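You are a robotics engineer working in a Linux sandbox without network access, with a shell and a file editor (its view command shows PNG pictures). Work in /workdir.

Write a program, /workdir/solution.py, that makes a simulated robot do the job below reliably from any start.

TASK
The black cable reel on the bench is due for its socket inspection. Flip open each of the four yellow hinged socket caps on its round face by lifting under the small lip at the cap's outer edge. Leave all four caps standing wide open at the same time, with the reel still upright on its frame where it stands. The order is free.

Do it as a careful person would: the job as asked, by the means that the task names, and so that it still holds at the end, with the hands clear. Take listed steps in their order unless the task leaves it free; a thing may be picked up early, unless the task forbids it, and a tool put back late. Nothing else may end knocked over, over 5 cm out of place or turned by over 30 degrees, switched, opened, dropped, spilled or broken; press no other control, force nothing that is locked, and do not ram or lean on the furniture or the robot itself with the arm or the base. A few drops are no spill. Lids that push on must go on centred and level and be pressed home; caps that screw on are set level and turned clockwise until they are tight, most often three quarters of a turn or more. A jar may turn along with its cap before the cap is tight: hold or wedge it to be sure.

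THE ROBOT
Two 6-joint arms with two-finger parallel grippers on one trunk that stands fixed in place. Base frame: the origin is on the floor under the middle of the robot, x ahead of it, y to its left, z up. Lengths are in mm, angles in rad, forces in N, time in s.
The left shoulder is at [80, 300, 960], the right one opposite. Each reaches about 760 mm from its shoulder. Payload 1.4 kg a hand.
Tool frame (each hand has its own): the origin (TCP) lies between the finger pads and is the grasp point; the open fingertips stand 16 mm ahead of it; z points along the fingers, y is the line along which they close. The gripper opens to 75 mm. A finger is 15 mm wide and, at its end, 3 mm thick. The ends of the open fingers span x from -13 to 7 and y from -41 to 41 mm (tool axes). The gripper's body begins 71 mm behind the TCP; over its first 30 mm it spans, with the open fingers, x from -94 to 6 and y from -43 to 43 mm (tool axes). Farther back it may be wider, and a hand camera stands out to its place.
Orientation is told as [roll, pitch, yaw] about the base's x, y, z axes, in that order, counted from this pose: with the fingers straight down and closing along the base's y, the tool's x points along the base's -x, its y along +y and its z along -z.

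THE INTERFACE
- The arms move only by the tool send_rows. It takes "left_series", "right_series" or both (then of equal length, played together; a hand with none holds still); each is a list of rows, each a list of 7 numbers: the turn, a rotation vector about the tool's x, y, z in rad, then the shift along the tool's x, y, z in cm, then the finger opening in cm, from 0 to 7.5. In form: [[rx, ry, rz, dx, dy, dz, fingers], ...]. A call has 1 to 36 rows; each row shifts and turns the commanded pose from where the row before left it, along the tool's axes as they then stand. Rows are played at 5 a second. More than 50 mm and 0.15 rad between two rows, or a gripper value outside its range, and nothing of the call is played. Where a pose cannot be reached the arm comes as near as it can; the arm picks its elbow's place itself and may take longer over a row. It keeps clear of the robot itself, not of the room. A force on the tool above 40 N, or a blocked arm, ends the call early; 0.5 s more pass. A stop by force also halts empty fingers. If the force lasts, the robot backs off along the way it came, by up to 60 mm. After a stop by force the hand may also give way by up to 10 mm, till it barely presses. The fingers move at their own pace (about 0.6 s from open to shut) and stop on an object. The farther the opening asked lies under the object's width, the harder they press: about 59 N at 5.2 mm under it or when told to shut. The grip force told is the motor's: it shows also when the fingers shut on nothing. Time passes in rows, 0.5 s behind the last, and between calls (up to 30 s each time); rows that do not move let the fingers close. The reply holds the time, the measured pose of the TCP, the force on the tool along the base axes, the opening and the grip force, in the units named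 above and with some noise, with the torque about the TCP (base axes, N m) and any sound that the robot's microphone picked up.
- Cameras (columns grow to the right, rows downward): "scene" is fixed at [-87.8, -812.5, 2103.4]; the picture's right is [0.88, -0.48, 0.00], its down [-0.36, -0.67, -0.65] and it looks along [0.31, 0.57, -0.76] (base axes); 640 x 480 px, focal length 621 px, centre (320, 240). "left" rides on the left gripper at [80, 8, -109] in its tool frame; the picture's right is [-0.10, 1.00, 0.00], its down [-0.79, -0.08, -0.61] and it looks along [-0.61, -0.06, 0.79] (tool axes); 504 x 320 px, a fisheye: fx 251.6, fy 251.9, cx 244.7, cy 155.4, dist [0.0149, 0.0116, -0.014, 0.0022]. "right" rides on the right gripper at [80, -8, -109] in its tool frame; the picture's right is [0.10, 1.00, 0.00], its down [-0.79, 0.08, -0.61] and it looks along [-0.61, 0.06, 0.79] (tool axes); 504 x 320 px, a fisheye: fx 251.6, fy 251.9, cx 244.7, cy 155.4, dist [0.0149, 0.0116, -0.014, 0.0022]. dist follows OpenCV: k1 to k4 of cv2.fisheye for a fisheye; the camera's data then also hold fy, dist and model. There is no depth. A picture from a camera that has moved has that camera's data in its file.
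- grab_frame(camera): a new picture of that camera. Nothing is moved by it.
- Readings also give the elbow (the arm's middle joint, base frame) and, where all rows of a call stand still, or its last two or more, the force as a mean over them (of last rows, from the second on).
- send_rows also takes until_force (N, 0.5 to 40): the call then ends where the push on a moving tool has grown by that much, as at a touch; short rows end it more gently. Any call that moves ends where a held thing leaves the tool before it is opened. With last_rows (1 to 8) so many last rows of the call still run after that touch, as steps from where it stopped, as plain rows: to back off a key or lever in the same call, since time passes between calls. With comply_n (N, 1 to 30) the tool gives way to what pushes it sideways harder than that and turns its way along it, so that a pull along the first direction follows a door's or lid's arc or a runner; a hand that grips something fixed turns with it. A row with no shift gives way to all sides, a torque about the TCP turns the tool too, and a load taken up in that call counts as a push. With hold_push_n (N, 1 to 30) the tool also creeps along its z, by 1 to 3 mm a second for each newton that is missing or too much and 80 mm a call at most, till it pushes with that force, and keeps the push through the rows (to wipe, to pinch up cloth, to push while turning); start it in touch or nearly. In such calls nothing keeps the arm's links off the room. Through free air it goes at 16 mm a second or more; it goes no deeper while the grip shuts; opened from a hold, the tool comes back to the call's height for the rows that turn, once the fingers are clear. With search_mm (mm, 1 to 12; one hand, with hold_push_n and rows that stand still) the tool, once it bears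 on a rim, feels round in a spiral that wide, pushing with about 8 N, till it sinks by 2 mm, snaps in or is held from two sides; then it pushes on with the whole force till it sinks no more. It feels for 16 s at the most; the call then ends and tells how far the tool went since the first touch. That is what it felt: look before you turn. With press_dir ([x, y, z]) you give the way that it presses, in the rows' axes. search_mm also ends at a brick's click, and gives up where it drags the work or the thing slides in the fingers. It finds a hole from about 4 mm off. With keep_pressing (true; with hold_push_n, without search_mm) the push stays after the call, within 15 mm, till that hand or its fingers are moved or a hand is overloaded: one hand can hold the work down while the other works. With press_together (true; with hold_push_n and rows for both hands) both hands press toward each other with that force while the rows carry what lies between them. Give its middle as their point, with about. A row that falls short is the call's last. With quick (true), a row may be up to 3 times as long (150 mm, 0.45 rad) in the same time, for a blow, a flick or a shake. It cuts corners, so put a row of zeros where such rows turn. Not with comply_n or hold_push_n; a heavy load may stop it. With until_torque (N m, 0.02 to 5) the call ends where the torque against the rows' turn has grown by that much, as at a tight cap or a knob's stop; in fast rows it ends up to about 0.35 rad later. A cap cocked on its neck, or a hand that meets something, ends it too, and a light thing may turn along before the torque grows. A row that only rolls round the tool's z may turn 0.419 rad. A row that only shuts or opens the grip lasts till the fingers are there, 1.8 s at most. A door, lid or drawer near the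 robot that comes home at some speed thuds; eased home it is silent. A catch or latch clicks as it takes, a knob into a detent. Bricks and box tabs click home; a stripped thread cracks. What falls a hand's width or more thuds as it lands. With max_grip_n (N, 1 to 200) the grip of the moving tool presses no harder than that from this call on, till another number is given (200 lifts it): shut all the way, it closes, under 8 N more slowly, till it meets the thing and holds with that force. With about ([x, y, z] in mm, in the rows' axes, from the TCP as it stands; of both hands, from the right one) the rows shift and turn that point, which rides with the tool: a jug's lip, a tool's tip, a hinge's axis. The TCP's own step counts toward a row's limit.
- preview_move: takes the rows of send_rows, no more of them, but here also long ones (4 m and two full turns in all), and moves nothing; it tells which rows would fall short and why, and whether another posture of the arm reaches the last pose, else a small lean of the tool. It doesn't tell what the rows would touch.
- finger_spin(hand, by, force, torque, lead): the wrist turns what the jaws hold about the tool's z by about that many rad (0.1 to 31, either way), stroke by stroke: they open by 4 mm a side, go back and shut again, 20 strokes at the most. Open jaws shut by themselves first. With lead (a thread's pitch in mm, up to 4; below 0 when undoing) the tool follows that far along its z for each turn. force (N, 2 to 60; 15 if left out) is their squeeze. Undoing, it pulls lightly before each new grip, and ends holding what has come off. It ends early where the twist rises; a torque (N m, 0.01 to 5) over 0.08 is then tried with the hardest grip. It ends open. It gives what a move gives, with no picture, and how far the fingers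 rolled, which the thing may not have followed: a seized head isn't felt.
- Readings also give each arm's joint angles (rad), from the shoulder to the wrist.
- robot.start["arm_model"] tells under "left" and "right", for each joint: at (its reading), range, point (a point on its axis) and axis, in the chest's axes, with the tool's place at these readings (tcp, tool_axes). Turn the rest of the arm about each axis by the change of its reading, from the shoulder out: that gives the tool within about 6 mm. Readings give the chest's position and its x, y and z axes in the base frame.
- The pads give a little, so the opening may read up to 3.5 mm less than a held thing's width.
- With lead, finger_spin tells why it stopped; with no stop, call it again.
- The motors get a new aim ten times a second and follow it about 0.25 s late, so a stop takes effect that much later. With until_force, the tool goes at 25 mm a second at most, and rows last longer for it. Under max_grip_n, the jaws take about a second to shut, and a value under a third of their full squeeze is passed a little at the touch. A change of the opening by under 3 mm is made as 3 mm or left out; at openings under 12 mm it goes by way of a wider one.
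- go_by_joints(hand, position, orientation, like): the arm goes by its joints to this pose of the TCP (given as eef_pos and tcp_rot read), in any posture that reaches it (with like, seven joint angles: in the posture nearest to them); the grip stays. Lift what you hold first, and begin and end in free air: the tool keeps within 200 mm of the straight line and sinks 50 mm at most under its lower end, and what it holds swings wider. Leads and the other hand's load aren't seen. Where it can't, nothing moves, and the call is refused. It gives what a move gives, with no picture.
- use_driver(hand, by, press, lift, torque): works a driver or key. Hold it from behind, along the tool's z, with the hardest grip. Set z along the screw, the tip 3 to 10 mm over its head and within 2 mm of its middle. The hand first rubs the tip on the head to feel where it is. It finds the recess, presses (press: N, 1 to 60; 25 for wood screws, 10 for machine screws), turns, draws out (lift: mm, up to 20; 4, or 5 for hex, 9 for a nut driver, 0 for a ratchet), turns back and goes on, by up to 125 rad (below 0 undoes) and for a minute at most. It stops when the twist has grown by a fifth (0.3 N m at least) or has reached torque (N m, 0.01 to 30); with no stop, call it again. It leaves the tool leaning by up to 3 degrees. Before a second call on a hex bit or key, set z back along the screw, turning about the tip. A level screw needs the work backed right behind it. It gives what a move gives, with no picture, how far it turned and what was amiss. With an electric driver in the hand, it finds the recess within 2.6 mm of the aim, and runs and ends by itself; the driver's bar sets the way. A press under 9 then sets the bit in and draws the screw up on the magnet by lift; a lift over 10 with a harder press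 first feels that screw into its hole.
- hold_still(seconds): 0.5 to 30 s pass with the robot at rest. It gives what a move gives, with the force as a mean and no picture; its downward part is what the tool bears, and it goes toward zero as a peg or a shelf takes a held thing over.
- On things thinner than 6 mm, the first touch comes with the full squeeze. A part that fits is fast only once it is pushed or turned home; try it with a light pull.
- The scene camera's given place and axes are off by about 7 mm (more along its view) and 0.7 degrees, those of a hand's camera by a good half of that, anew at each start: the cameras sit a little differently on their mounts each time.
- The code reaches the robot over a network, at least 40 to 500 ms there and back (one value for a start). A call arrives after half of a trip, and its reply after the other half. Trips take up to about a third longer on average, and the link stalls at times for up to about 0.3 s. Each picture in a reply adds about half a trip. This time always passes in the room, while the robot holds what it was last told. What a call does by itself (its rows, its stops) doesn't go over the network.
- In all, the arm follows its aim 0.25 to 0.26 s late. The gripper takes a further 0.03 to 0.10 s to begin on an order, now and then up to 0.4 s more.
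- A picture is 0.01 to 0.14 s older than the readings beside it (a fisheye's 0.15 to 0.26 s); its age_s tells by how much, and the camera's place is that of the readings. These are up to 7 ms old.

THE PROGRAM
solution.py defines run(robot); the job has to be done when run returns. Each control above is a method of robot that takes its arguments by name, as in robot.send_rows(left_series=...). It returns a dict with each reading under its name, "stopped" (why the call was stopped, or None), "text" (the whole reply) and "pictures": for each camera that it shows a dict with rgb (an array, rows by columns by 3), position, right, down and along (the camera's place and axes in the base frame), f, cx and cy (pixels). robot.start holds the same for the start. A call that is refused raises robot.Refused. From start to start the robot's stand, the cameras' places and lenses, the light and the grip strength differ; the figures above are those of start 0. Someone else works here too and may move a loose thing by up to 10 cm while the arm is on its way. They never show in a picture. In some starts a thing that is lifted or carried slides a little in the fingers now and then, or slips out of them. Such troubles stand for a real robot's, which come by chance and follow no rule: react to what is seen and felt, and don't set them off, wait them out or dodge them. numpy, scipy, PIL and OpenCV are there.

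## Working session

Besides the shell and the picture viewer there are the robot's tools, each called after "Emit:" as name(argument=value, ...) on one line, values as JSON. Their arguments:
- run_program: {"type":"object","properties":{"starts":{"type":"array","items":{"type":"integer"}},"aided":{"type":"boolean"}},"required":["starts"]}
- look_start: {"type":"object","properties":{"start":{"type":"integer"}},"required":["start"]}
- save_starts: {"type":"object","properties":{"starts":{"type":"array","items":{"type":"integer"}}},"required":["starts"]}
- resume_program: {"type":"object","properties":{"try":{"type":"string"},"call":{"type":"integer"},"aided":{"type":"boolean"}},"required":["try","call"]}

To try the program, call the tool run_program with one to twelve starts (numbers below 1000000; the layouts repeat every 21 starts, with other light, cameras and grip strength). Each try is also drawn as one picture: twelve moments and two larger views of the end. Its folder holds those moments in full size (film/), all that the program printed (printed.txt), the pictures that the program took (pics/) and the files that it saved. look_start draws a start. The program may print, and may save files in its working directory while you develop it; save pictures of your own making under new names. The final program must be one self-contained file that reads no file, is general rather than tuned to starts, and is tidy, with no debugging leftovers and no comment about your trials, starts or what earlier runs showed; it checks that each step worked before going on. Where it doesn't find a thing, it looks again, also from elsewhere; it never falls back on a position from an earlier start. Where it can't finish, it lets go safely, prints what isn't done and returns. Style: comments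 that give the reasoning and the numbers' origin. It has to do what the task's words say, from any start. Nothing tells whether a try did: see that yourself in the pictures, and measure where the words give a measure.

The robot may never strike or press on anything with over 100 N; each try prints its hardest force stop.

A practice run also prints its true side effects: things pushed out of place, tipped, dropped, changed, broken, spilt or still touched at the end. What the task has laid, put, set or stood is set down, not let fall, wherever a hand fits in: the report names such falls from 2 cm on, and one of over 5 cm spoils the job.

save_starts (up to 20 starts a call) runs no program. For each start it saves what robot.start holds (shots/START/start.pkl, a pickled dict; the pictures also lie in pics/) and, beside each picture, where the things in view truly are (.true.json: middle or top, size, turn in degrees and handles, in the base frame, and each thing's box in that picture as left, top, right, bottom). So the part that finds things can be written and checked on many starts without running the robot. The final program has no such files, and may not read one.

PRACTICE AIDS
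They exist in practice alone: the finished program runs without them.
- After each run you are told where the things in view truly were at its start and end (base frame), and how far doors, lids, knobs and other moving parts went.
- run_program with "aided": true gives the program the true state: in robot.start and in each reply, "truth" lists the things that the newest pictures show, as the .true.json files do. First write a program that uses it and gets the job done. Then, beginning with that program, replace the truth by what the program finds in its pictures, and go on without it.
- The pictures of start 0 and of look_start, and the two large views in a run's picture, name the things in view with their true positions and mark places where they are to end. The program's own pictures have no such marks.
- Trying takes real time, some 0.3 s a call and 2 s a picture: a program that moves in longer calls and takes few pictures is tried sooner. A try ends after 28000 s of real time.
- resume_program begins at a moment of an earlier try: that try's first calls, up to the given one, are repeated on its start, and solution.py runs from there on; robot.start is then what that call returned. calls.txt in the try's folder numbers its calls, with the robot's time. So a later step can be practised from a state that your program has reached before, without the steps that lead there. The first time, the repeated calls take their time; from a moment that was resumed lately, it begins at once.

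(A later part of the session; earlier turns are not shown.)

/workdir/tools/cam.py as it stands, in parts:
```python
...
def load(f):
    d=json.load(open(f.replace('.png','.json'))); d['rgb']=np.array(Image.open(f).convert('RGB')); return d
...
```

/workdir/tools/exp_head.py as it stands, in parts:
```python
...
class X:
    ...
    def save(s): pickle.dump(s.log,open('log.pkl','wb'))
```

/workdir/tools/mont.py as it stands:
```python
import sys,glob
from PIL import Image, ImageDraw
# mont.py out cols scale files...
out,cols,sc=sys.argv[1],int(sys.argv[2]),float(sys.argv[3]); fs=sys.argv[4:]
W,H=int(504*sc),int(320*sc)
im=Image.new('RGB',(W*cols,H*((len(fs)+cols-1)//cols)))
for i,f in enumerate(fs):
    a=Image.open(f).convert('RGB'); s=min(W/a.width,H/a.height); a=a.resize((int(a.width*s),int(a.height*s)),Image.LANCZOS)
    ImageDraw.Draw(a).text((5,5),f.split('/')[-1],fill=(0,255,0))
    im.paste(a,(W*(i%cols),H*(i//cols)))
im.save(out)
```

```bash
cd /workdir && cat > tools/lib.py <<'E'
import cv2
import numpy as np
from scipy.ndimage import map_coordinates
from scipy.optimize import least_squares
from scipy.spatial.transform import Rotation

# ---------------------------------------------------------------- geometry
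def turn(vector):
    return Rotation.from_rotvec(vector).as_matrix()

def unit(v):
    v = np.asarray(v, float)
    return v / np.linalg.norm(v, axis=-1, keepdims=True)

def pose(rotation=np.eye(3), position=(0, 0, 0)):
    result = np.eye(4)
    result[:3, :3], result[:3, 3] = rotation, position
    return result

def apply(transform, points):
    return np.asarray(points, float) @ transform[:3, :3].T + transform[:3, 3]

def axes(z, x):
    z = unit(z)
    x = unit(np.asarray(x, float) - z * np.dot(x, z))
    return np.c_[x, np.cross(z, x), z]

def turn_between(a, b):
    return Rotation.from_matrix(b[:3, :3] @ a[:3, :3].T).as_rotvec()

inv = np.linalg.inv
TOOL_DOWN = np.diag([-1.0, 1.0, -1.0])

# ---------------------------------------------------------------- shapes
HINGE = 20.0
PLATE = np.array([(u, s * t, z) for u, t in ((6.2, 0), (34.4, 30.3), (60.7, 28.2), (74.8, 0))
                  for s in ((1, -1) if t else (1,)) for z in (-0.4, 3.0)])
LIP = np.array([(u, t, z) for u in (67.6, 78.8) for t in (-8, 8) for z in (2.6, 8.3)])
FINGERTIP = np.array([(5, 0, 16), (5, 2.2, 16), (6, 0, 15), (6, 2.4, 15), (-5.3, 0, 16), (-5.3, 2.2, 16),
                      (6, 0, -8), (6, 6.5, -8), (-12.5, 0, 8.4), (-26, 0, -8), (-26, 6, -8)])
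FINGER = np.vstack([FINGERTIP, [(x, y, -55) for x in (7, -65) for y in (0, 26)]])

def cap_frame(cap):
    return pose(turn([0, 0, cap * np.pi / 2]))

def cap_solids(cap, angle):
    swing = cap_frame(cap) @ pose(turn([0, -np.radians(angle), 0]), (HINGE, 0, 0))
    return [apply(swing, part - (HINGE, 0, 0)) for part in (PLATE, LIP)]

def finger_solids(shape, opening):
    return [(shape + (0, opening / 2, 0)) * (1, side, 1) for side in (1, -1)]

# ---------------------------------------------------------------- pictures
def lens(picture, angle):
    return angle * (1 + sum(k * angle ** (2 * i + 2) for i, k in enumerate(picture["dist"])))

def to_pixels(picture, points):
    radius = np.hypot(points[..., 0], points[..., 1]) + 1e-9
    scale = lens(picture, np.arctan2(radius, points[..., 2])) / radius
    return points[..., :2] * scale[..., None] * (picture["f"], picture["fy"]) + (picture["cx"], picture["cy"])

def to_rays(picture, pixels):
    flat = (pixels - (picture["cx"], picture["cy"])) / (picture["f"], picture["fy"])
    radius = np.linalg.norm(flat, axis=-1, keepdims=True) + 1e-9
    angle = radius
    for _ in range(8):
        angle = angle * radius / lens(picture, angle)
    return np.concatenate([flat * np.sin(angle) / radius, np.cos(angle)], -1)

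def camera_pose(picture):
    rotation = Rotation.from_matrix(np.c_[picture["right"], picture["down"], picture["along"]])
    return pose(rotation.as_matrix(), picture["position"])

def outline(mask, level, least_step):
    contours, _ = cv2.findContours(mask.astype(np.uint8), cv2.RETR_LIST, cv2.CHAIN_APPROX_NONE)
    if not contours:
        return np.zeros((0, 2))
    points = np.vstack([c[:, 0] for c in contours])
    points = points[((points > 3) & (points < np.array(mask.shape[::-1]) - 4)).all(1)]
    down, right = np.gradient(cv2.GaussianBlur(mask.astype(np.float32), (0, 0), 1.5))
    normals = -unit(np.c_[right[points[:, 1], points[:, 0]], down[points[:, 1], points[:, 0]]] + 1e-9)
    steps = np.arange(-2.5, 3.6, 0.25)
    probes = points[:, None] + normals[:, None] * steps[:, None]
    profile = map_coordinates(level, [probes[..., 1], probes[..., 0]], order=1)
    inside, outside = profile[:, :3].mean(1), profile[:, -3:].mean(1)
    sharp = inside - outside > least_step
    share = np.clip((profile[sharp] - outside[sharp, None]) / (inside - outside)[sharp, None], 0, 1)
    return points[sharp] + normals[sharp] * (steps[0] - 0.125 + 0.25 * share.sum(1))[:, None]

def off_outline(rays, solids, to_camera):
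    distances = []
    for solid in solids:
        corners = apply(to_camera, solid)
        flat = corners[:, :2] / np.maximum(corners[:, 2:], 1)
        hull = corners[cv2.convexHull(flat.astype(np.float32), returnPoints=False)[:, 0]]
        normals = unit(np.cross(np.roll(hull, -1, 0), hull))
        distances.append((rays @ normals.T).max(1))
    return 250 * np.min(distances, 0)

def fit_fingers(picture, opening, mount):
    grey = cv2.cvtColor(picture["rgb"], cv2.COLOR_RGB2GRAY)
    solids = finger_solids(FINGERTIP, opening)
    edges = []
    for solid in solids:
        x, y = to_pixels(picture, apply(inv(mount), solid[0])).astype(int) - (35, 28)
        patch = grey[y:y + 75, x:x + 70]
        _, dark = cv2.threshold(cv2.GaussianBlur(patch, (0, 0), 0.7), 0, 1, cv2.THRESH_BINARY_INV + cv2.THRESH_OTSU)
        dark = cv2.morphologyEx(dark, cv2.MORPH_OPEN, np.ones((3, 3), np.uint8))
        _, labels, stats, _ = cv2.connectedComponentsWithStats(dark)
        if len(stats) < 2:
            return None
        points = outline(labels == 1 + np.argmax(stats[1:, 4]), -patch.astype(float), 25)
        if len(points) < 40:
            return None
        edges.append(points[points[:, 1] < points[:, 1].min() + 26] + (x, y))
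    rays = to_rays(picture, np.vstack(edges))

    def shifted(x):
        return mount @ pose(turn([0, 0, x[3] / 100]), x[:3])

    def misfit(x):
        return off_outline(rays, solids, inv(shifted(x)))

    x = np.zeros(4)
    for scale in (20, 3, 0.5):
        x = least_squares(misfit, x, loss="cauchy", f_scale=scale).x
    return shifted(x), x, np.mean(np.abs(misfit(x)) < 0.6), len(rays)

def yellowness(rgb):
    red, green, blue = np.moveaxis(rgb.astype(np.float32), -1, 0)
    smooth = cv2.GaussianBlur(rgb.astype(np.float32), (0, 0), 0.8)
    r, g, b = np.moveaxis(smooth, -1, 0)
    mask = (g - 2 * b > 22) & (b < 0.33 * g) & (g > 0.6 * r) & (g < r)
    return mask, np.minimum(red, 1.25 * green) - blue

class Sight:
    def __init__(self, picture, camera, fingers, to_camera):
        self.picture, self.camera = picture, camera
        self.mask, level = yellowness(picture["rgb"])
        _, labels, stats, _ = cv2.connectedComponentsWithStats(self.mask.astype(np.uint8))
        self.mask &= stats[labels, 4] > 40
        self.edges = outline(self.mask, level, 25)
        rays = to_rays(picture, self.edges)
        free = off_outline(rays, fingers, to_camera) > 3 if len(rays) else np.zeros(0, bool)
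        self.edges, self.rays = self.edges[free], rays[free]
        self.fingers, self.to_camera = fingers, to_camera

    def fit(self, face, angles, free=(), scales=(8, 2, 0.5)):
        angles = np.array(angles, float); free = list(free)
        start = inv(self.camera) @ face
        centre = start[:3, 3]
        near = self.rays @ unit(centre) > np.cos(np.arctan(130 / np.linalg.norm(centre)))
        rays = self.rays[near]

        def state(x):
            now = angles.copy(); now[free] += x[6:]
            return start @ pose(turn(x[:3] / 60), x[3:6]), now

        def misfit(x):
            to_camera, now = state(x)
            return np.r_[off_outline(rays, [s for k in range(4) for s in cap_solids(k, now[k])], to_camera), x[:3] * 0.2]
        x = np.zeros(6 + len(free))
        for scale in scales:
            x = least_squares(misfit, x, loss="cauchy", f_scale=scale, max_nfev=25, xtol=1e-3, ftol=1e-4).x
        to_camera, now = state(x)
        r = np.abs(misfit(x)[:-3])
        return self.camera @ to_camera, now, np.mean(r < 1), len(r)

    def search(self):
        merged = cv2.morphologyEx(self.mask.astype(np.uint8), cv2.MORPH_CLOSE, np.ones((15, 15), np.uint8))
        count, labels, stats, centres = cv2.connectedComponentsWithStats(merged)
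        best = None
        for i in 1 + np.argsort(-stats[1:, 4])[:2]:
            area = np.sum(self.mask & (labels == i))
            if area < 600: continue
            ray = self.camera[:3, :3] @ to_rays(self.picture, centres[i])
            distance = self.picture["f"] * np.sqrt(11500 * 0.9 / area)
            for spin in np.radians([-30, 0, 30]):
                guess = pose(axes([-1, 0, 0], [0, 0, 1]) @ turn([0, 0, spin]), self.camera[:3, 3] + ray * distance)
                found = self.fit(guess, np.zeros(4))
                if best is None or found[2] * found[3] > best[2] * best[3]:
                    best = found
        return best

# ---------------------------------------------------------------- arms
class Hand:
    def __init__(self, robot, side):
        self.robot, self.side = robot, side
        self.read(robot.start)
        self.aim, self.opening = self.pose, 75.0
        self.mount = inv(self.pose) @ camera_pose(robot.start["pictures"][side])
        model = robot.start["arm_model"][side]
        self.model = {k: np.array(v, float) for k, v in model.items() if k in ("at", "range", "point", "axis", "tcp", "tool_axes")}
        self.chest = pose(np.array(robot.start["chest axes"]).T, robot.start["chest position"])
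        self.home = pose(Rotation.from_matrix(self.model["tool_axes"].T).as_matrix(), self.model["tcp"])

    def read(self, reply):
        side = self.side
        self.pose = pose(Rotation.from_euler("xyz", reply[side + "_tcp_rot"]).as_matrix() @ TOOL_DOWN, reply[side + "_eef_pos"])
        self.width, self.force = reply[side + "_width"], np.array(reply[side + "_wrist_force"])
        self.joints = np.array(reply[side + "_joint angles"])
        self.reply = reply

    def jump(self, goal):
        orientation = Rotation.from_matrix(goal[:3, :3] @ TOOL_DOWN).as_euler("xyz")
        self.read(self.robot.go_by_joints(hand=self.side, position=goal[:3, 3].tolist(), orientation=orientation.tolist()))
        self.aim = goal

    def move(self, *goals, step=25.0, **options):
        rows, at = [], self.aim
        for goal in goals:
            shift, spin = goal[:3, 3] - at[:3, 3], at[:3, :3].T @ turn_between(at, goal)
            count = int(max(1, np.ceil(np.linalg.norm(shift) / step), np.ceil(np.linalg.norm(spin) / 0.12)))
            for i in range(count):
                along = (at[:3, :3] @ turn(spin * i / count)).T @ shift / count
                rows.append([*(spin / count).tolist(), *(along / 10).tolist(), self.opening / 10])
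            at = goal
        self.aim = at
        for i in range(0, len(rows), 36):
            self.read(self.robot.send_rows(**{self.side + "_series": rows[i:i + 36]}, **options))
            if self.reply["stopped"]:
                self.aim = self.pose
                return False
        return True

    def picture(self):
        self.grabbed = self.robot.grab_frame(camera=self.side)
        return self.grabbed["pictures"][self.side]

    def look(self):
        return Sight(self.picture(), self.pose @ self.mount, finger_solids(FINGER, self.width), inv(self.mount))
E
cat > tools/t1.py <<'E'
import sys,glob,pickle,time; sys.path.insert(0,'tools')
from lib import *
np.set_printoptions(precision=2,suppress=True,linewidth=200)
for s in (1,3,5,7,9,16,19):
    log=pickle.load(open(f'runs/005_start{s}/log.pkl','rb')); st=log[0][1]
    class Rb: start=st
    for h in ('left','right'):
        H=Hand(Rb,h); P={n.split(':')[1][len(h):]:o['pictures'][h] for n,o in log if n.startswith('grab_frame:'+h)}
        comp=dict(P['cal']); comp['rgb']=np.max([P[k]['rgb'] for k in ('cal','look','near')]+[st['pictures'][h]['rgb']],0)
        m,x,q,n=fit_fingers(comp,75,H.mount); out=f'{s} {h[0]} {x} {q:.2f} {n}'
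        for k in ('look','near'):
            p=P[k]; cam=camera_pose(p)@inv(H.mount)@m
            S=Sight(p,cam,finger_solids(FINGER,75),inv(m)); t0=time.time()
            F,a,q,n=S.search(); out+=f' | {F[:3,3]} n{F[:3,2]} {q:.2f} {n} {time.time()-t0:.1f}s'
        print(out)
E
python3 tools/t1.py
```

```text
1 l [ 1.9   0.52 10.25 -0.69] 0.95 110 | [ 669.01   76.39 1041.43] n[-1.    0.01  0.04] 0.93 418 0.4s | [ 666.69   77.9  1048.67] n[-1.   -0.    0.02] 0.95 803 0.4s
1 r [-0.3  -2.85  4.16 -0.14] 0.97 107 | [ 674.98   60.56 1042.13] n[-1.    0.06  0.05] 0.96 388 0.3s | [ 669.32   73.76 1046.95] n[-1.    0.06  0.05] 0.99 932 0.4s
3 l [-1.07  1.6  -1.42  0.25] 0.96 107 | [ 564.21   75.23 1048.58] n[-1.    0.01  0.03] 0.96 492 0.5s | [ 567.39   78.35 1049.79] n[-1.   -0.01  0.04] 0.96 811 0.4s
3 r [ 0.43 -5.67 -3.06 -0.67] 0.97 111 | [ 557.61   83.67 1054.07] n[-1.   -0.03  0.01] 0.90 391 0.4s | [ 565.31   80.95 1057.34] n[-1.   -0.02  0.02] 0.94 801 0.5s
5 l [ 1.57  2.3  -1.69  0.  ] 0.81 126 | [ 616.05   80.2  1066.78] n[-1.   -0.01 -0.02] 0.96 405 0.5s | [ 613.16   74.39 1069.15] n[-1.   -0.03 -0.02] 0.95 745 0.6s
5 r [ 0.11  3.59 -1.15 -0.05] 0.94 107 | [ 611.26   93.12 1076.54] n[-1.   -0.01 -0.01] 0.99 404 0.3s | [ 611.9    84.66 1074.95] n[-1.    0.   -0.02] 0.99 745 0.4s
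7 l [-3.53 -1.11  1.79 -0.09] 0.76 131 | [ 666.16   74.87 1065.53] n[-1.    0.01 -0.01] 0.97 414 0.6s | [ 662.5    74.68 1062.87] n[-1.   -0.   -0.01] 0.95 799 0.4s
7 r [0.43 1.   3.52 0.35] 0.96 107 | [ 665.69   73.14 1046.99] n[-1.    0.02  0.04] 0.95 301 0.4s | [ 667.9    76.47 1049.23] n[-1.    0.02  0.04] 0.99 856 0.5s
9 l [ 3.57 -1.96  1.44  0.2 ] 0.98 107 | [ 570.7    85.14 1046.09] n[-1.   -0.04  0.05] 0.96 472 0.5s | [ 567.6    82.17 1048.53] n[-1.   -0.06  0.05] 0.99 779 0.4s
9 r [-2.04 -0.63 -0.22  0.37] 0.95 109 | [ 566.84   70.86 1038.97] n[-1.   -0.01  0.03] 0.95 393 0.4s | [ 572.43   73.52 1046.33] n[-1.   -0.    0.04] 0.98 806 0.4s
16 l [1.06 0.26 4.16 1.24] 0.93 109 | [ 664.55   76.82 1049.2 ] n[-1.    0.01  0.  ] 0.97 345 0.4s | [ 667.18   76.73 1056.16] n[-1.  0. -0.] 0.99 827 0.5s
16 r [3.71 2.41 1.56 0.35] 0.96 106 | [ 665.13   82.64 1051.74] n[-1.   -0.02  0.  ] 0.98 350 0.4s | [ 668.29   80.58 1061.8 ] n[-1.   -0.02 -0.01] 1.00 854 0.4s
19 l [-1.37 -0.04 15.5   0.03] 0.63 139 | [ 612.31   70.95 1054.93] n[-1.    0.02  0.03] 0.93 464 0.4s | [ 614.65   75.59 1056.53] n[-1.    0.    0.01] 0.96 908 0.4s
19 r [ 2.21  0.19 -0.4  -0.09] 0.96 106 | [ 606.18   94.88 1075.87] n[-1.   -0.03 -0.02] 0.96 370 0.3s | [ 610.26   86.08 1070.37] n[-1.   -0.01 -0.02] 0.98 793 0.4s
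```

```bash
cd /workdir && cat > tools/xh.py <<'E'

# ---------------------------------------------------------------- experiment helpers
import pickle
np.set_printoptions(precision=1,suppress=True,linewidth=200)
LOG=open('log.txt','w')
def log(*a): print(*a,file=LOG,flush=True)
def truth(reply):
    d={t['name']:t for t in reply.get('truth',[])}
    return [d.get(f'cable reel {k} socket flap',{}).get('now') for k in ('first','second','third','fourth')]+[d.get('cable reel drum',{}).get('now')]+[d.get('cable reel',{}).get('centre')]
def prepare(h):
    sg=1 if h.side=='left' else -1
    up=h.aim.copy(); up[0,3]-=15; up[2,3]=1030; h.move(up)
    h.jump(pose(axes([1,0,-.5],[0,0,-1]),(340,sg*250,1120)))
    h.move(pose(axes([1,0,-.2],[0,0,-1]),(340,sg*250,1120)))
    m,x,q,n=fit_fingers(h.picture(),h.width,h.mount); log(h.side,'fingers',x,q,n); h.mount=m
def survey(h):
    sg=1 if h.side=='left' else -1
    h.move(pose(axes([1,-sg*.2,-.6],[0,0,-1]),(380,80+sg*120,1130)))
    F,a,q,n=h.look().search(); log('search',F[:3,3],F[:3,0],q,n); return F
class Pry:
    def __init__(s,h,F,angles,k,th,psi,sign,w):
        s.h,s.F,s.k,s.angles=h,F,k,angles; th,psi=np.radians([th,psi])
        z=np.array([-np.sin(th),0,-np.cos(th)]); x=np.array([0,sign,0.]); s.R=axes(z*np.cos(psi)+x*np.sin(psi),x)
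        s.tip=np.array([0.5 if abs(psi)<.1 else (-4 if psi>0 else 4),np.sign(s.R[0,1])*w/2,16]); h.opening=w
    def goal(s,u,z,t=0): return s.F@cap_frame(s.k)@pose(s.R,np.array([u,t,z])-s.R@s.tip)
    def at(s,P=None): return apply(inv(s.F@cap_frame(s.k))@(s.h.pose if P is None else P),s.tip)
    def look(s,tag='',free=()):
        before=s.at(); s.F,a,q,n=s.h.look().fit(s.F,s.angles,free); s.angles[:]=a
        log(f'{tag:8s} LOOK tip',s.at(),'was',before,'rot',np.degrees(turn_between(s.goal(0,0),s.h.pose)),f'q {q:.2f} {n}',s.angles,truth(s.h.grabbed))
    def show(s,tag=''):
        C=(s.F@cap_frame(s.k))[:3,:3]
        log(f'{tag:8s} tip',s.at(),'aim',s.at(s.h.aim),'F',C.T@s.h.force,s.h.reply['stopped'] or '',[l for l in s.h.reply['text'].split('\n') if 'sound' in l or 'reach' in l])
    def go(s,u,z,t=0,tag='',**k): r=s.h.move(s.goal(u,z,t),**k); s.show(tag); return r
    def fix(s,u,z,t=0,tag='fix'):
        g=s.goal(u,z,t); a=s.h.aim.copy(); a[:3,3]+=g[:3,3]-s.h.pose[:3,3]; a[:3,:3]=turn(turn_between(s.h.pose,g))@a[:3,:3]
        s.h.move(a); s.show(tag)
    def by(s,du,dz,dt=0,tag='by',**k):
        a=s.h.aim.copy(); a[:3,3]+=(s.F@cap_frame(s.k))[:3,:3]@[du,dt,dz]; r=s.h.move(a,**k); s.show(tag); return r
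def arc(phi,r,z): p=np.radians(phi); return 20+r*np.cos(p)-z*np.sin(p), r*np.sin(p)+z*np.cos(p)
E
cat > tools/e4.py <<'E'
def run(robot):
    L=Hand(robot,'left'); prepare(L); F=survey(L); angles=np.zeros(4)
    k=int(np.argmax([(F@cap_frame(k))[1,0] for k in range(4)])); sign=-np.sign((F@cap_frame(k))[2,1])
    p=Pry(L,F,angles,k,35,0,sign,35)
    p.go(100,60); p.look(); p.go(92,20); p.look(); p.fix(92,20); p.look()
    p.by(-8,-12); p.look(); p.fix(84,4); p.look(); p.fix(81,0); p.look()
    for i in range(7): p.by(0,-1.5,tag='down'); p.look() if i%2==0 else 0
    p.by(0,4.5,tag='up'); p.look()
    for i in range(6): p.by(-1.5,0,tag='in'); p.look() if i%2 else 0
    for phi in (0,3,6,10,15,20,30,40,50,60,70,80,90,95):
        p.go(*arc(phi,52,-2),tag=f'arc{phi}'); p.look(free=[k])
    p.by(15,0); p.look(free=[k]); p.by(30,30); p.look(free=[k]); robot.hold_still(seconds=5); p.by(20,30); p.look(free=[k])
E
cat tools/lib.py tools/xh.py tools/e4.py > solution.py
```

```text
(no output)
```

Emit:
run_program(starts=[0], aided=true)

```text
start 0: the program ran to its end; ended at 58 s after 75 calls; force stops 0; side effects: none; picture: runs/006_start0/film.png
truly, at the start (base frame, mm): cable reel first socket flap middle [560.0, 68.0, 1096.0], turned to 0.1 degrees (shut 0.0, open 95.0); cable reel second socket flap middle [560.0, 36.0, 1041.0], turned to -0.0 degrees (shut 0.0, open 95.0); cable reel third socket flap middle [560.0, 91.0, 1009.0], turned to -0.0 degrees (shut 0.0, open 95.0); cable reel fourth socket flap middle [560.0, 123.0, 1064.0], turned to 0.0 degrees (shut 0.0, open 95.0); staple gun lever middle [288.0, -629.0, 914.0], turned to -0.0 degrees (shut 0.0, open 22.0); staple gun middle [359.0, -649.0, 914.0], turned -90.0 degrees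; moulded foam insert middle [540.0, 535.0, 1006.0], turned -93.0 degrees; black-taped carton middle [545.0, 535.0, 980.0], turned -93.0 degrees; staple gun magazine slider middle [403.0, -753.0, 914.0], slid to 0.0 (shut 0.0, open 90.0); tall carton long front flap middle [344.0, 304.0, 653.0], turned to 96.0 degrees (shut 0.0, open 190.0); cable reel drum middle [637.0, 80.0, 1052.0], turned to 0.2 degrees (shut 0.0, open 360.0); black-taped carton long back flap middle [646.0, 530.0, 1079.0], turned to 42.0 degrees (shut 0.0, open 190.0); cable reel middle [643.0, 80.0, 1058.0], turned -90.0 degrees
truly, at the end (base frame, mm): cable reel first socket flap middle [568.0, 64.0, 1096.0], turned to 0.0 degrees (shut 0.0, open 95.0); cable reel second socket flap middle [569.0, 29.0, 1043.0], turned to -0.0 degrees (shut 0.0, open 95.0); cable reel third socket flap middle [568.0, 82.0, 1009.0], turned to -0.0 degrees (shut 0.0, open 95.0); cable reel fourth socket flap middle [544.0, 97.0, 1058.0], turned to 76.3 degrees (shut 0.0, open 95.0); staple gun lever middle [288.0, -629.0, 914.0], turned to -0.0 degrees (shut 0.0, open 22.0); cable reel drum middle [645.0, 75.0, 1052.0], turned to -2.9 degrees (shut 0.0, open 360.0); staple gun middle [359.0, -649.0, 914.0], turned -90.0 degrees; cable reel middle [651.0, 75.0, 1058.0], turned -89.0 degrees; staple gun magazine slider middle [403.0, -753.0, 914.0], slid to 0.0 (shut 0.0, open 90.0); moulded foam insert middle [540.0, 535.0, 1006.0], turned -93.0 degrees; black-taped carton middle [545.0, 535.0, 980.0], turned -93.0 degrees; black-taped carton long back flap middle [646.0, 530.0, 1079.0], turned to 42.0 degrees (shut 0.0, open 190.0); cable reel's cord middle [827.0, 307.0, 909.0]
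truly, parts that move: cable reel first socket flap turns from 0 (shut) to 95 (open) degrees: 0.1 at the start, 0 to 0.1 on the way, 0 at the end; cable reel second socket flap turns from 0 (shut) to 95 (open) degrees: -0 at the start, -0 to -0 on the way, -0 at the end; cable reel third socket flap turns from 0 (shut) to 95 (open) degrees: -0 at the start, -0 to -0 on the way, -0 at the end; cable reel fourth socket flap turns from 0 (shut) to 95 (open) degrees: 0 at the start, 0 to 95 on the way, 76.3 at the end; staple gun lever turns from 0 (shut) to 22 (open) degrees: -0 at the start, -0 to -0 on the way, -0 at the end; staple gun magazine slider slides from 0 (shut) to 90 (open) mm: 0 at the start, 0 to 0 on the way, 0 at the end; tall carton long front flap turns from 0 (shut) to 190 (open) degrees: 96 at the start, 96 to 96 on the way, 96 at the end; cable reel drum turns from 0 (shut) to 360 (open) degrees: 0.2 at the start, -3.2 to 0.2 on the way, -2.9 at the end
```

```bash
cd /workdir && cat runs/006_start0/log.txt; ls runs/006_start0/pics/*.png | wc -l; python3 tools/mont.py view/a.png 4 0.95 $(ls runs/006_start0/pics/*_left.png | sed -n '2p;4p;8p;12p;16p;17p;19p;21p;23p;25p;27p;29p;30p;31p;32p;33p')
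```

```text
left fingers [2.2 1.6 8.7 0.6] 0.9719626168224299 107
search [ 563.2   75.2 1042. ] [ 0.  -0.3  1. ] 0.9731404958677686 484
         tip [101.4  -4.9  62.4] aim [100.  -0.  60.] F [ 0.3 -2.8 -0.3]  []
         LOOK tip [95.8 -3.  60.4] was [101.4  -4.9  62.4] rot [-0.5  2.8  0.4] q 0.76 418 [0. 0. 0. 0.] [0.1, -0.0, -0.0, 0.0, 0.2, [643.0, 80.0, 1058.0]]
         tip [90.4  1.5 24.5] aim [92.  0. 20.] F [-0.6  2.6  6.2]  []
         LOOK tip [89.1  0.5 26. ] was [90.4  1.5 24.5] rot [0.7 2.4 1.9] q 0.65 410 [0. 0. 0. 0.] [0.1, -0.0, -0.0, 0.0, 0.2, [643.0, 80.0, 1058.0]]
fix      tip [92.4 -3.6 17.5] aim [93.7 -1.3 15.5] F [-1.2 -1.2  2. ]  []
         LOOK tip [91.4 -4.5 16.8] was [92.4 -3.6 17.5] rot [ 0.5 -0.   0.5] q 0.70 391 [0. 0. 0. 0.] [0.1, -0.0, -0.0, 0.0, 0.2, [643.0, 80.0, 1058.0]]
by       tip [85.9  0.9  6.6] aim [84.7 -2.2  2.8] F [0.8 1.4 6.1]  []
         LOOK tip [90.1  4.2  9.7] was [85.9  0.9  6.6] rot [-0.9 -2.1 -0.3] q 0.72 387 [0. 0. 0. 0.] [0.1, -0.0, -0.0, 0.0, 0.2, [643.0, 80.0, 1058.0]]
fix      tip [85.8 -5.8  2.8] aim [82.9 -3.4  0.4] F [0.8 1.2 4.9]  []
         LOOK tip [83.3 -7.3 -0.5] was [85.8 -5.8  2.8] rot [1.  1.2 0.6] q 0.64 458 [0. 0. 0. 0.] [0.1, -0.0, -0.0, 0.0, 0.2, [643.0, 80.0, 1058.0]]
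fix      tip [82.6 -4.8 -2.1] aim [78.2  2.6 -2.3] F [ 0.7 -3.6  1.1]  []
         LOOK tip [82.1 -5.1 -1.7] was [82.6 -4.8 -2.1] rot [ 0.7 -0.1  0.7] q 0.69 420 [0. 0. 0. 0.] [0.1, -0.0, -0.0, 0.0, 0.1, [643.0, 80.0, 1058.0]]
down     tip [81.6 -5.  -1.9] aim [77.7  2.3 -3.4] F [ 0.6 -2.9  5.2]  []
         LOOK tip [81.7 -5.3 -2.2] was [81.6 -5.  -1.9] rot [ 0.8 -0.1  0.6] q 0.68 423 [0. 0. 0. 0.] [0.1, -0.0, -0.0, 0.0, 0.1, [643.0, 80.0, 1058.0]]
down     tip [81.7 -5.1 -2.3] aim [77.7  2.1 -5.3] F [ 0.6 -1.6  6.8]  []
down     tip [81.6 -5.  -2.4] aim [77.7  2.1 -6.8] F [ 2.7 -1.9  8.5]  []
         LOOK tip [81.9 -5.1 -1.8] was [81.6 -5.  -2.4] rot [ 0.8 -0.2  0.7] q 0.70 408 [0. 0. 0. 0.] [0.1, -0.0, -0.0, 0.0, 0.0, [643.0, 80.0, 1058.0]]
down     tip [81.6 -4.4 -2.1] aim [78.1  2.  -7.7] F [ 2.6 -1.5 12. ]  []
down     tip [81.4 -1.5 -4.6] aim [78.1  2.  -9.2] F [ 1.7 -0.8  9.6]  []
         LOOK tip [80.5 -4.9 -2.5] was [81.4 -1.5 -4.6] rot [3.2 0.3 1. ] q 0.69 420 [0. 0. 0. 0.] [0.1, 0.0, -0.0, 0.0, -2.0, [645.0, 79.0, 1058.0]]
down     tip [80.2 -4.9 -2.6] aim [77.4 -1.2 -8.6] F [ 2.2 -1.1 12. ]  []
down     tip [80.4 -5.  -2.6] aim [ 77.4  -1.2 -10.1] F [ 1.7  0.8 13.1]  []
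         LOOK tip [80.5 -4.9 -2.6] was [80.4 -5.  -2.6] rot [3.1 0.4 0.7] q 0.69 430 [0. 0. 0. 0.] [0.1, -0.0, -0.0, 0.0, -2.1, [645.0, 79.0, 1058.0]]
up       tip [80.5 -4.9 -2.5] aim [77.5 -1.2 -5.6] F [ 1.6 -0.2  6.9]  []
         LOOK tip [80.8 -4.9 -2.4] was [80.5 -4.9 -2.5] rot [3.1 0.6 0.9] q 0.66 435 [0. 0. 0. 0.] [0.1, 0.0, 0.0, 0.0, -2.1, [645.0, 79.0, 1058.0]]
in       tip [80.7 -4.9 -2.4] aim [76.2 -1.2 -5.5] F [ 2.8 -1.6  7.6]  []
in       tip [80.7 -4.9 -2.4] aim [74.7 -1.2 -5.5] F [ 2.7 -1.6  7.5]  []
         LOOK tip [80.6 -4.9 -2.5] was [80.7 -4.9 -2.4] rot [3.1 0.5 0.8] q 0.69 423 [0. 0. 0. 0.] [0.1, 0.0, -0.0, 0.0, -2.2, [645.0, 79.0, 1058.0]]
in       tip [80.5 -4.8 -2.5] aim [73.2 -1.1 -5.6] F [ 3.9 -0.3  8.6]  []
in       tip [80.4 -4.7 -2.6] aim [71.7 -1.1 -5.6] F [ 3.9 -1.5  7.7]  []
         LOOK tip [80.5 -4.9 -2.6] was [80.4 -4.7 -2.6] rot [3.2 0.5 0.9] q 0.67 423 [0. 0. 0. 0.] [0.1, 0.0, -0.0, 0.0, -2.2, [645.0, 79.0, 1058.0]]
in       tip [80.  -5.2 -2.9] aim [70.3 -1.4 -5.6] F [ 5.5 -2.2  5.8]  []
in       tip [79.2 -5.1 -3.1] aim [68.8 -1.4 -5.6] F [ 4.7 -2.6  3.3]  []
         LOOK tip [79.7 -4.8 -2.8] was [79.2 -5.1 -3.1] rot [3.1 0.2 1.7] q 0.65 446 [0. 0. 0. 0.] [0.0, -0.0, -0.0, 0.0, -2.3, [646.0, 78.0, 1058.0]]
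arc0     tip [77.5 -6.7 -2.3] aim [72.  0. -2.] F [-0.7 -2.6 -0.3]  []
         LOOK tip [74.  -7.6 -3.7] was [77.5 -6.7 -2.3] rot [ 0.2 -0.8  0.7] q 0.71 390 [0.  1.9 0.  0. ] [0.0, 0.0, -0.0, 1.0, -2.3, [646.0, 78.0, 1058.0]]
arc3     tip [75.4 -5.2 -2.4] aim [72.  -0.   0.7] F [-0.4 -0.3 -3.9]  []
         LOOK tip [75.8 -5.1  0.8] was [75.4 -5.2 -2.4] rot [ 0.4 -1.5  2.2] q 0.74 386 [0.  3.9 0.  0. ] [0.0, -0.0, -0.0, 2.0, -2.3, [646.0, 78.0, 1058.0]]
arc6     tip [75.1 -5.1  2.1] aim [71.9 -0.   3.4] F [ 0.2 -1.1  0.8]  []
         LOOK tip [75.6 -4.8  0.6] was [75.1 -5.1  2.1] rot [-0.3 -1.1 -0.5] q 0.75 358 [0.  3.4 0.  0. ] [0.0, -0.0, -0.0, 3.4, -2.2, [646.0, 78.0, 1058.0]]
arc10    tip [75.8  0.8  2.8] aim [71.6  0.   7.1] F [ 1.4 -0.6 -4.6]  []
         LOOK tip [78.   1.1  4.7] was [75.8  0.8  2.8] rot [ 0.4 -1.3  2.7] q 0.75 379 [0.  3.2 0.  0. ] [0.0, 0.0, -0.0, 0.5, -2.3, [646.0, 78.0, 1058.0]]
arc15    tip [78.1  1.1  6.6] aim [70.7 -0.  11.5] F [-0.7  2.9 -1.7]  []
         LOOK tip [77.8  1.3  6.6] was [78.1  1.1  6.6] rot [ 0.4 -0.9  1.8] q 0.75 379 [0.  4.5 0.  0. ] [0.0, -0.0, -0.0, 2.2, -2.3, [646.0, 78.0, 1058.0]]
arc20    tip [77.1 -0.2  9.9] aim [69.5 -0.  15.9] F [ 0.7  1.4 -4.6]  []
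         LOOK tip [77.4 -0.5  8.7] was [77.1 -0.2  9.9] rot [ 0.4 -0.7  1.5] q 0.76 384 [0.  3.3 0.  0. ] [0.0, -0.0, -0.0, 0.9, -2.3, [646.0, 78.0, 1058.0]]
arc30    tip [74.3 -1.1 18.1] aim [66.   0.  24.3] F [ 1.3  0.3 -4.4]  []
         LOOK tip [77.1  0.4 17.4] was [74.3 -1.1 18.1] rot [-0.7  0.1 -0.4] q 0.74 368 [0.  8.8 0.  0. ] [0.0, -0.0, -0.0, 9.8, -2.3, [646.0, 78.0, 1058.0]]
arc40    tip [72.3 -0.2 26.7] aim [61.1 -0.  31.9] F [ 1.9 -0.7 -3.8]  []
         LOOK tip [72.9 -0.1 26.6] was [72.3 -0.2 26.7] rot [-0.2 -0.7  1.9] q 0.69 375 [ 0.  18.8  0.   0. ] [0.0, -0.0, -0.0, 20.1, -2.3, [646.0, 78.0, 1058.0]]
arc50    tip [68.9 -0.2 32. ] aim [55.  -0.  38.5] F [ 3.   1.  -2.2]  []
         LOOK tip [69.1 -0.7 31. ] was [68.9 -0.2 32. ] rot [ 0.2 -0.8  1.7] q 0.67 393 [ 0.  24.8  0.   0. ] [0.0, -0.0, -0.0, 26.7, -2.3, [646.0, 78.0, 1058.0]]
arc60    tip [62.6 -1.5 38.5] aim [47.7  0.  44. ] F [ 2.3 -0.6 -5.1]  []
         LOOK tip [63.1 -1.1 38.9] was [62.6 -1.5 38.5] rot [ 0.4 -0.9  2.4] q 0.72 320 [ 0.  34.2  0.   0. ] [0.0, -0.0, -0.0, 37.2, -2.3, [646.0, 78.0, 1058.0]]
arc70    tip [55.4 -1.3 45. ] aim [39.7 -0.  48.2] F [ 5.  -2.1  1.5]  []
         LOOK tip [56.1  0.3 50.9] was [55.4 -1.3 45. ] rot [ 0.7 -3.5  3.5] q 0.67 298 [ 0.  45.5  0.   0. ] [0.0, -0.0, -0.0, 46.0, -2.3, [646.0, 78.0, 1058.0]]
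arc80    tip [41.7  0.2 54.1] aim [31.   0.  50.9] F [4.1 1.  9.8]  []
         LOOK tip [46.1  0.4 58.4] was [41.7  0.2 54.1] rot [ 1.1 -1.   0.9] q 0.51 328 [ 0. 26.  0.  0.] [0.0, 0.0, -0.0, 58.8, -3.1, [648.0, 76.0, 1058.0]]
arc90    tip [15.6 -0.3 59.9] aim [22. -0. 52.] F [0.9 1.3 6.7]  []
         LOOK tip [14.4  3.3 66.3] was [15.6 -0.3 59.9] rot [-1.2 -0.7 -4. ] q 0.68 329 [   0. -107.    0.    0.] [0.0, -0.0, -0.0, 90.4, -3.2, [650.0, 75.0, 1058.0]]
arc95    tip [ 6.4  3.1 64.7] aim [17.5 -0.  52. ] F [ 3.2  1.9 10.3]  []
         LOOK tip [ 6.6  1.6 63.1] was [ 6.4  3.1 64.7] rot [ 0.  3. -4.] q 0.68 364 [   0. -105.    0.    0.] [0.0, -0.0, -0.0, 95.0, -3.0, [651.0, 75.0, 1058.0]]
by       tip [ 9.6  2.1 63.3] aim [32.5 -1.3 50.1] F [-2.7 -0.2  2.8]  []
         LOOK tip [ 9.6  3.2 64. ] was [ 9.6  2.1 63.3] rot [-0.5  3.  -5.9] q 0.64 365 [   0.  -106.8    0.     0. ] [0.0, -0.0, -0.0, 93.7, -3.0, [651.0, 75.0, 1058.0]]
by       tip [61.3 -4.  78.7] aim [62.4 -0.3 80.7] F [-1.7 -1.8 -3.9]  []
         LOOK tip [64.9 -6.7 77.5] was [61.3 -4.  78.7] rot [ 0.2  1.1 -1. ] q 0.67 315 [   0.  -119.3    0.     0. ] [0.0, -0.0, -0.0, 76.3, -2.9, [651.0, 75.0, 1058.0]]
by       tip [ 86.6  -9.  106.7] aim [ 86.   -3.  109.6] F [-1.1 -2.3 -2.6]  []
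         LOOK tip [ 87.8 -10.   98.9] was [ 86.6  -9.  106.7] rot [ 0.3  1.  -2.1] q 0.72 270 [   0. -122.    0.    0.] [0.0, -0.0, -0.0, 76.3, -2.9, [651.0, 75.0, 1058.0]]
36
```

View /workdir/view/a.png

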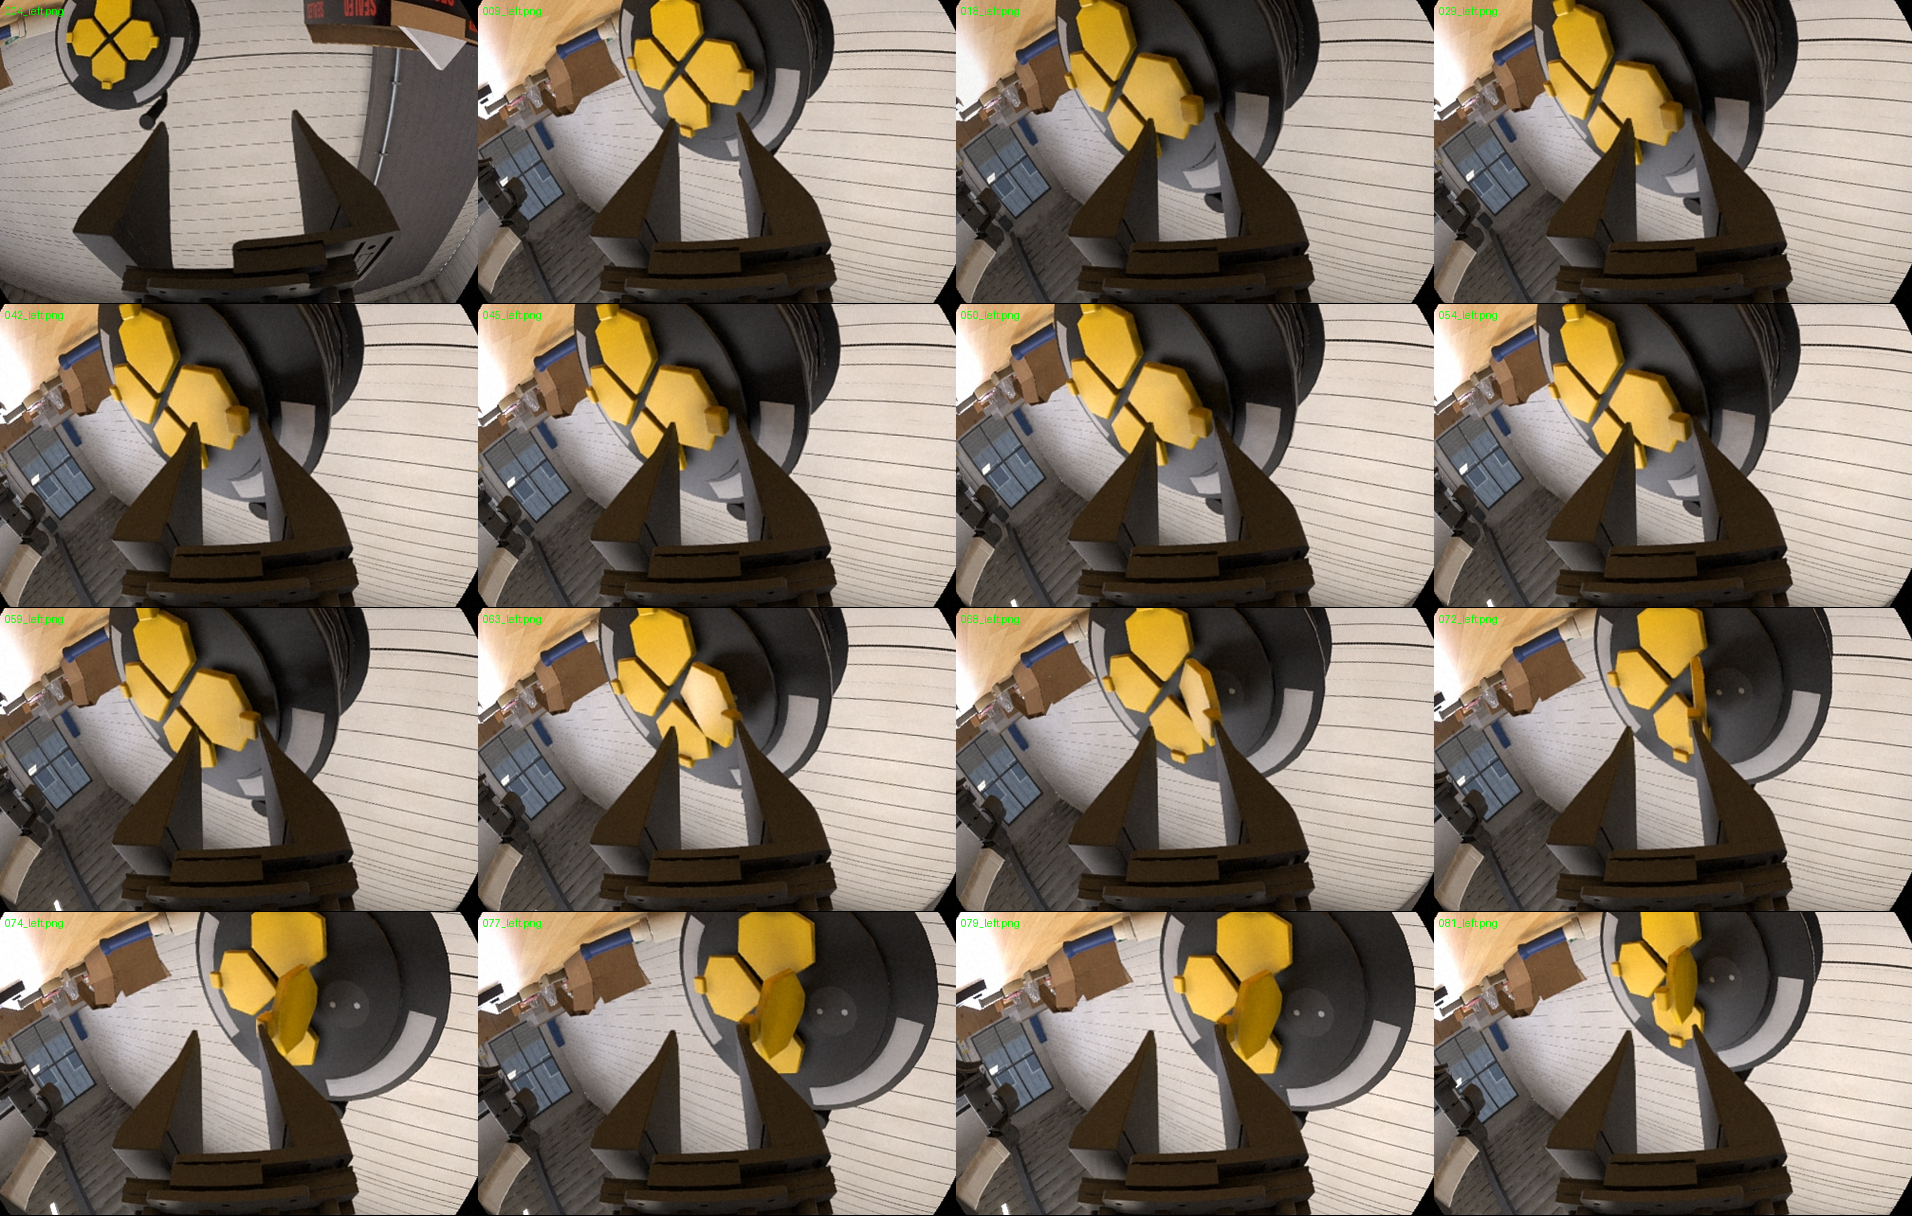

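```bash
cd /workdir && ls runs/006_start0/pics/*_left.png | xargs -n1 basename | tr '\n' ' '; python3 - <<'E'
import sys,glob; sys.path.insert(0,'tools')
from cam import load
from lib import *
from PIL import Image
fs=sorted(glob.glob('runs/006_start0/pics/*_left.png')); ims=[]
for f in fs[15:27]:
    a=load(f)['rgb'][70:170,210:330]; a=cv2.resize((255*(a/255.)**0.7).astype(np.uint8),None,fx=4,fy=4,interpolation=cv2.INTER_CUBIC); cv2.putText(a,f[-12:],(5,15),0,0.5,(0,255,0)); ims.append(a)
Image.fromarray(np.vstack([np.hstack(ims[i:i+4]) for i in (0,4,8)])).save('view/a.png')
E
```

```text
000_left.png 004_left.png 007_left.png 009_left.png 011_left.png 014_left.png 016_left.png 018_left.png 020_left.png 023_left.png 026_left.png 029_left.png 033_left.png 035_left.png 038_left.png 042_left.png 045_left.png 047_left.png 050_left.png 052_left.png 054_left.png 056_left.png 059_left.png 061_left.png 063_left.png 065_left.png 068_left.png 070_left.png 072_left.png 074_left.png 077_left.png 079_left.png 081_left.png 085_left.png 
```

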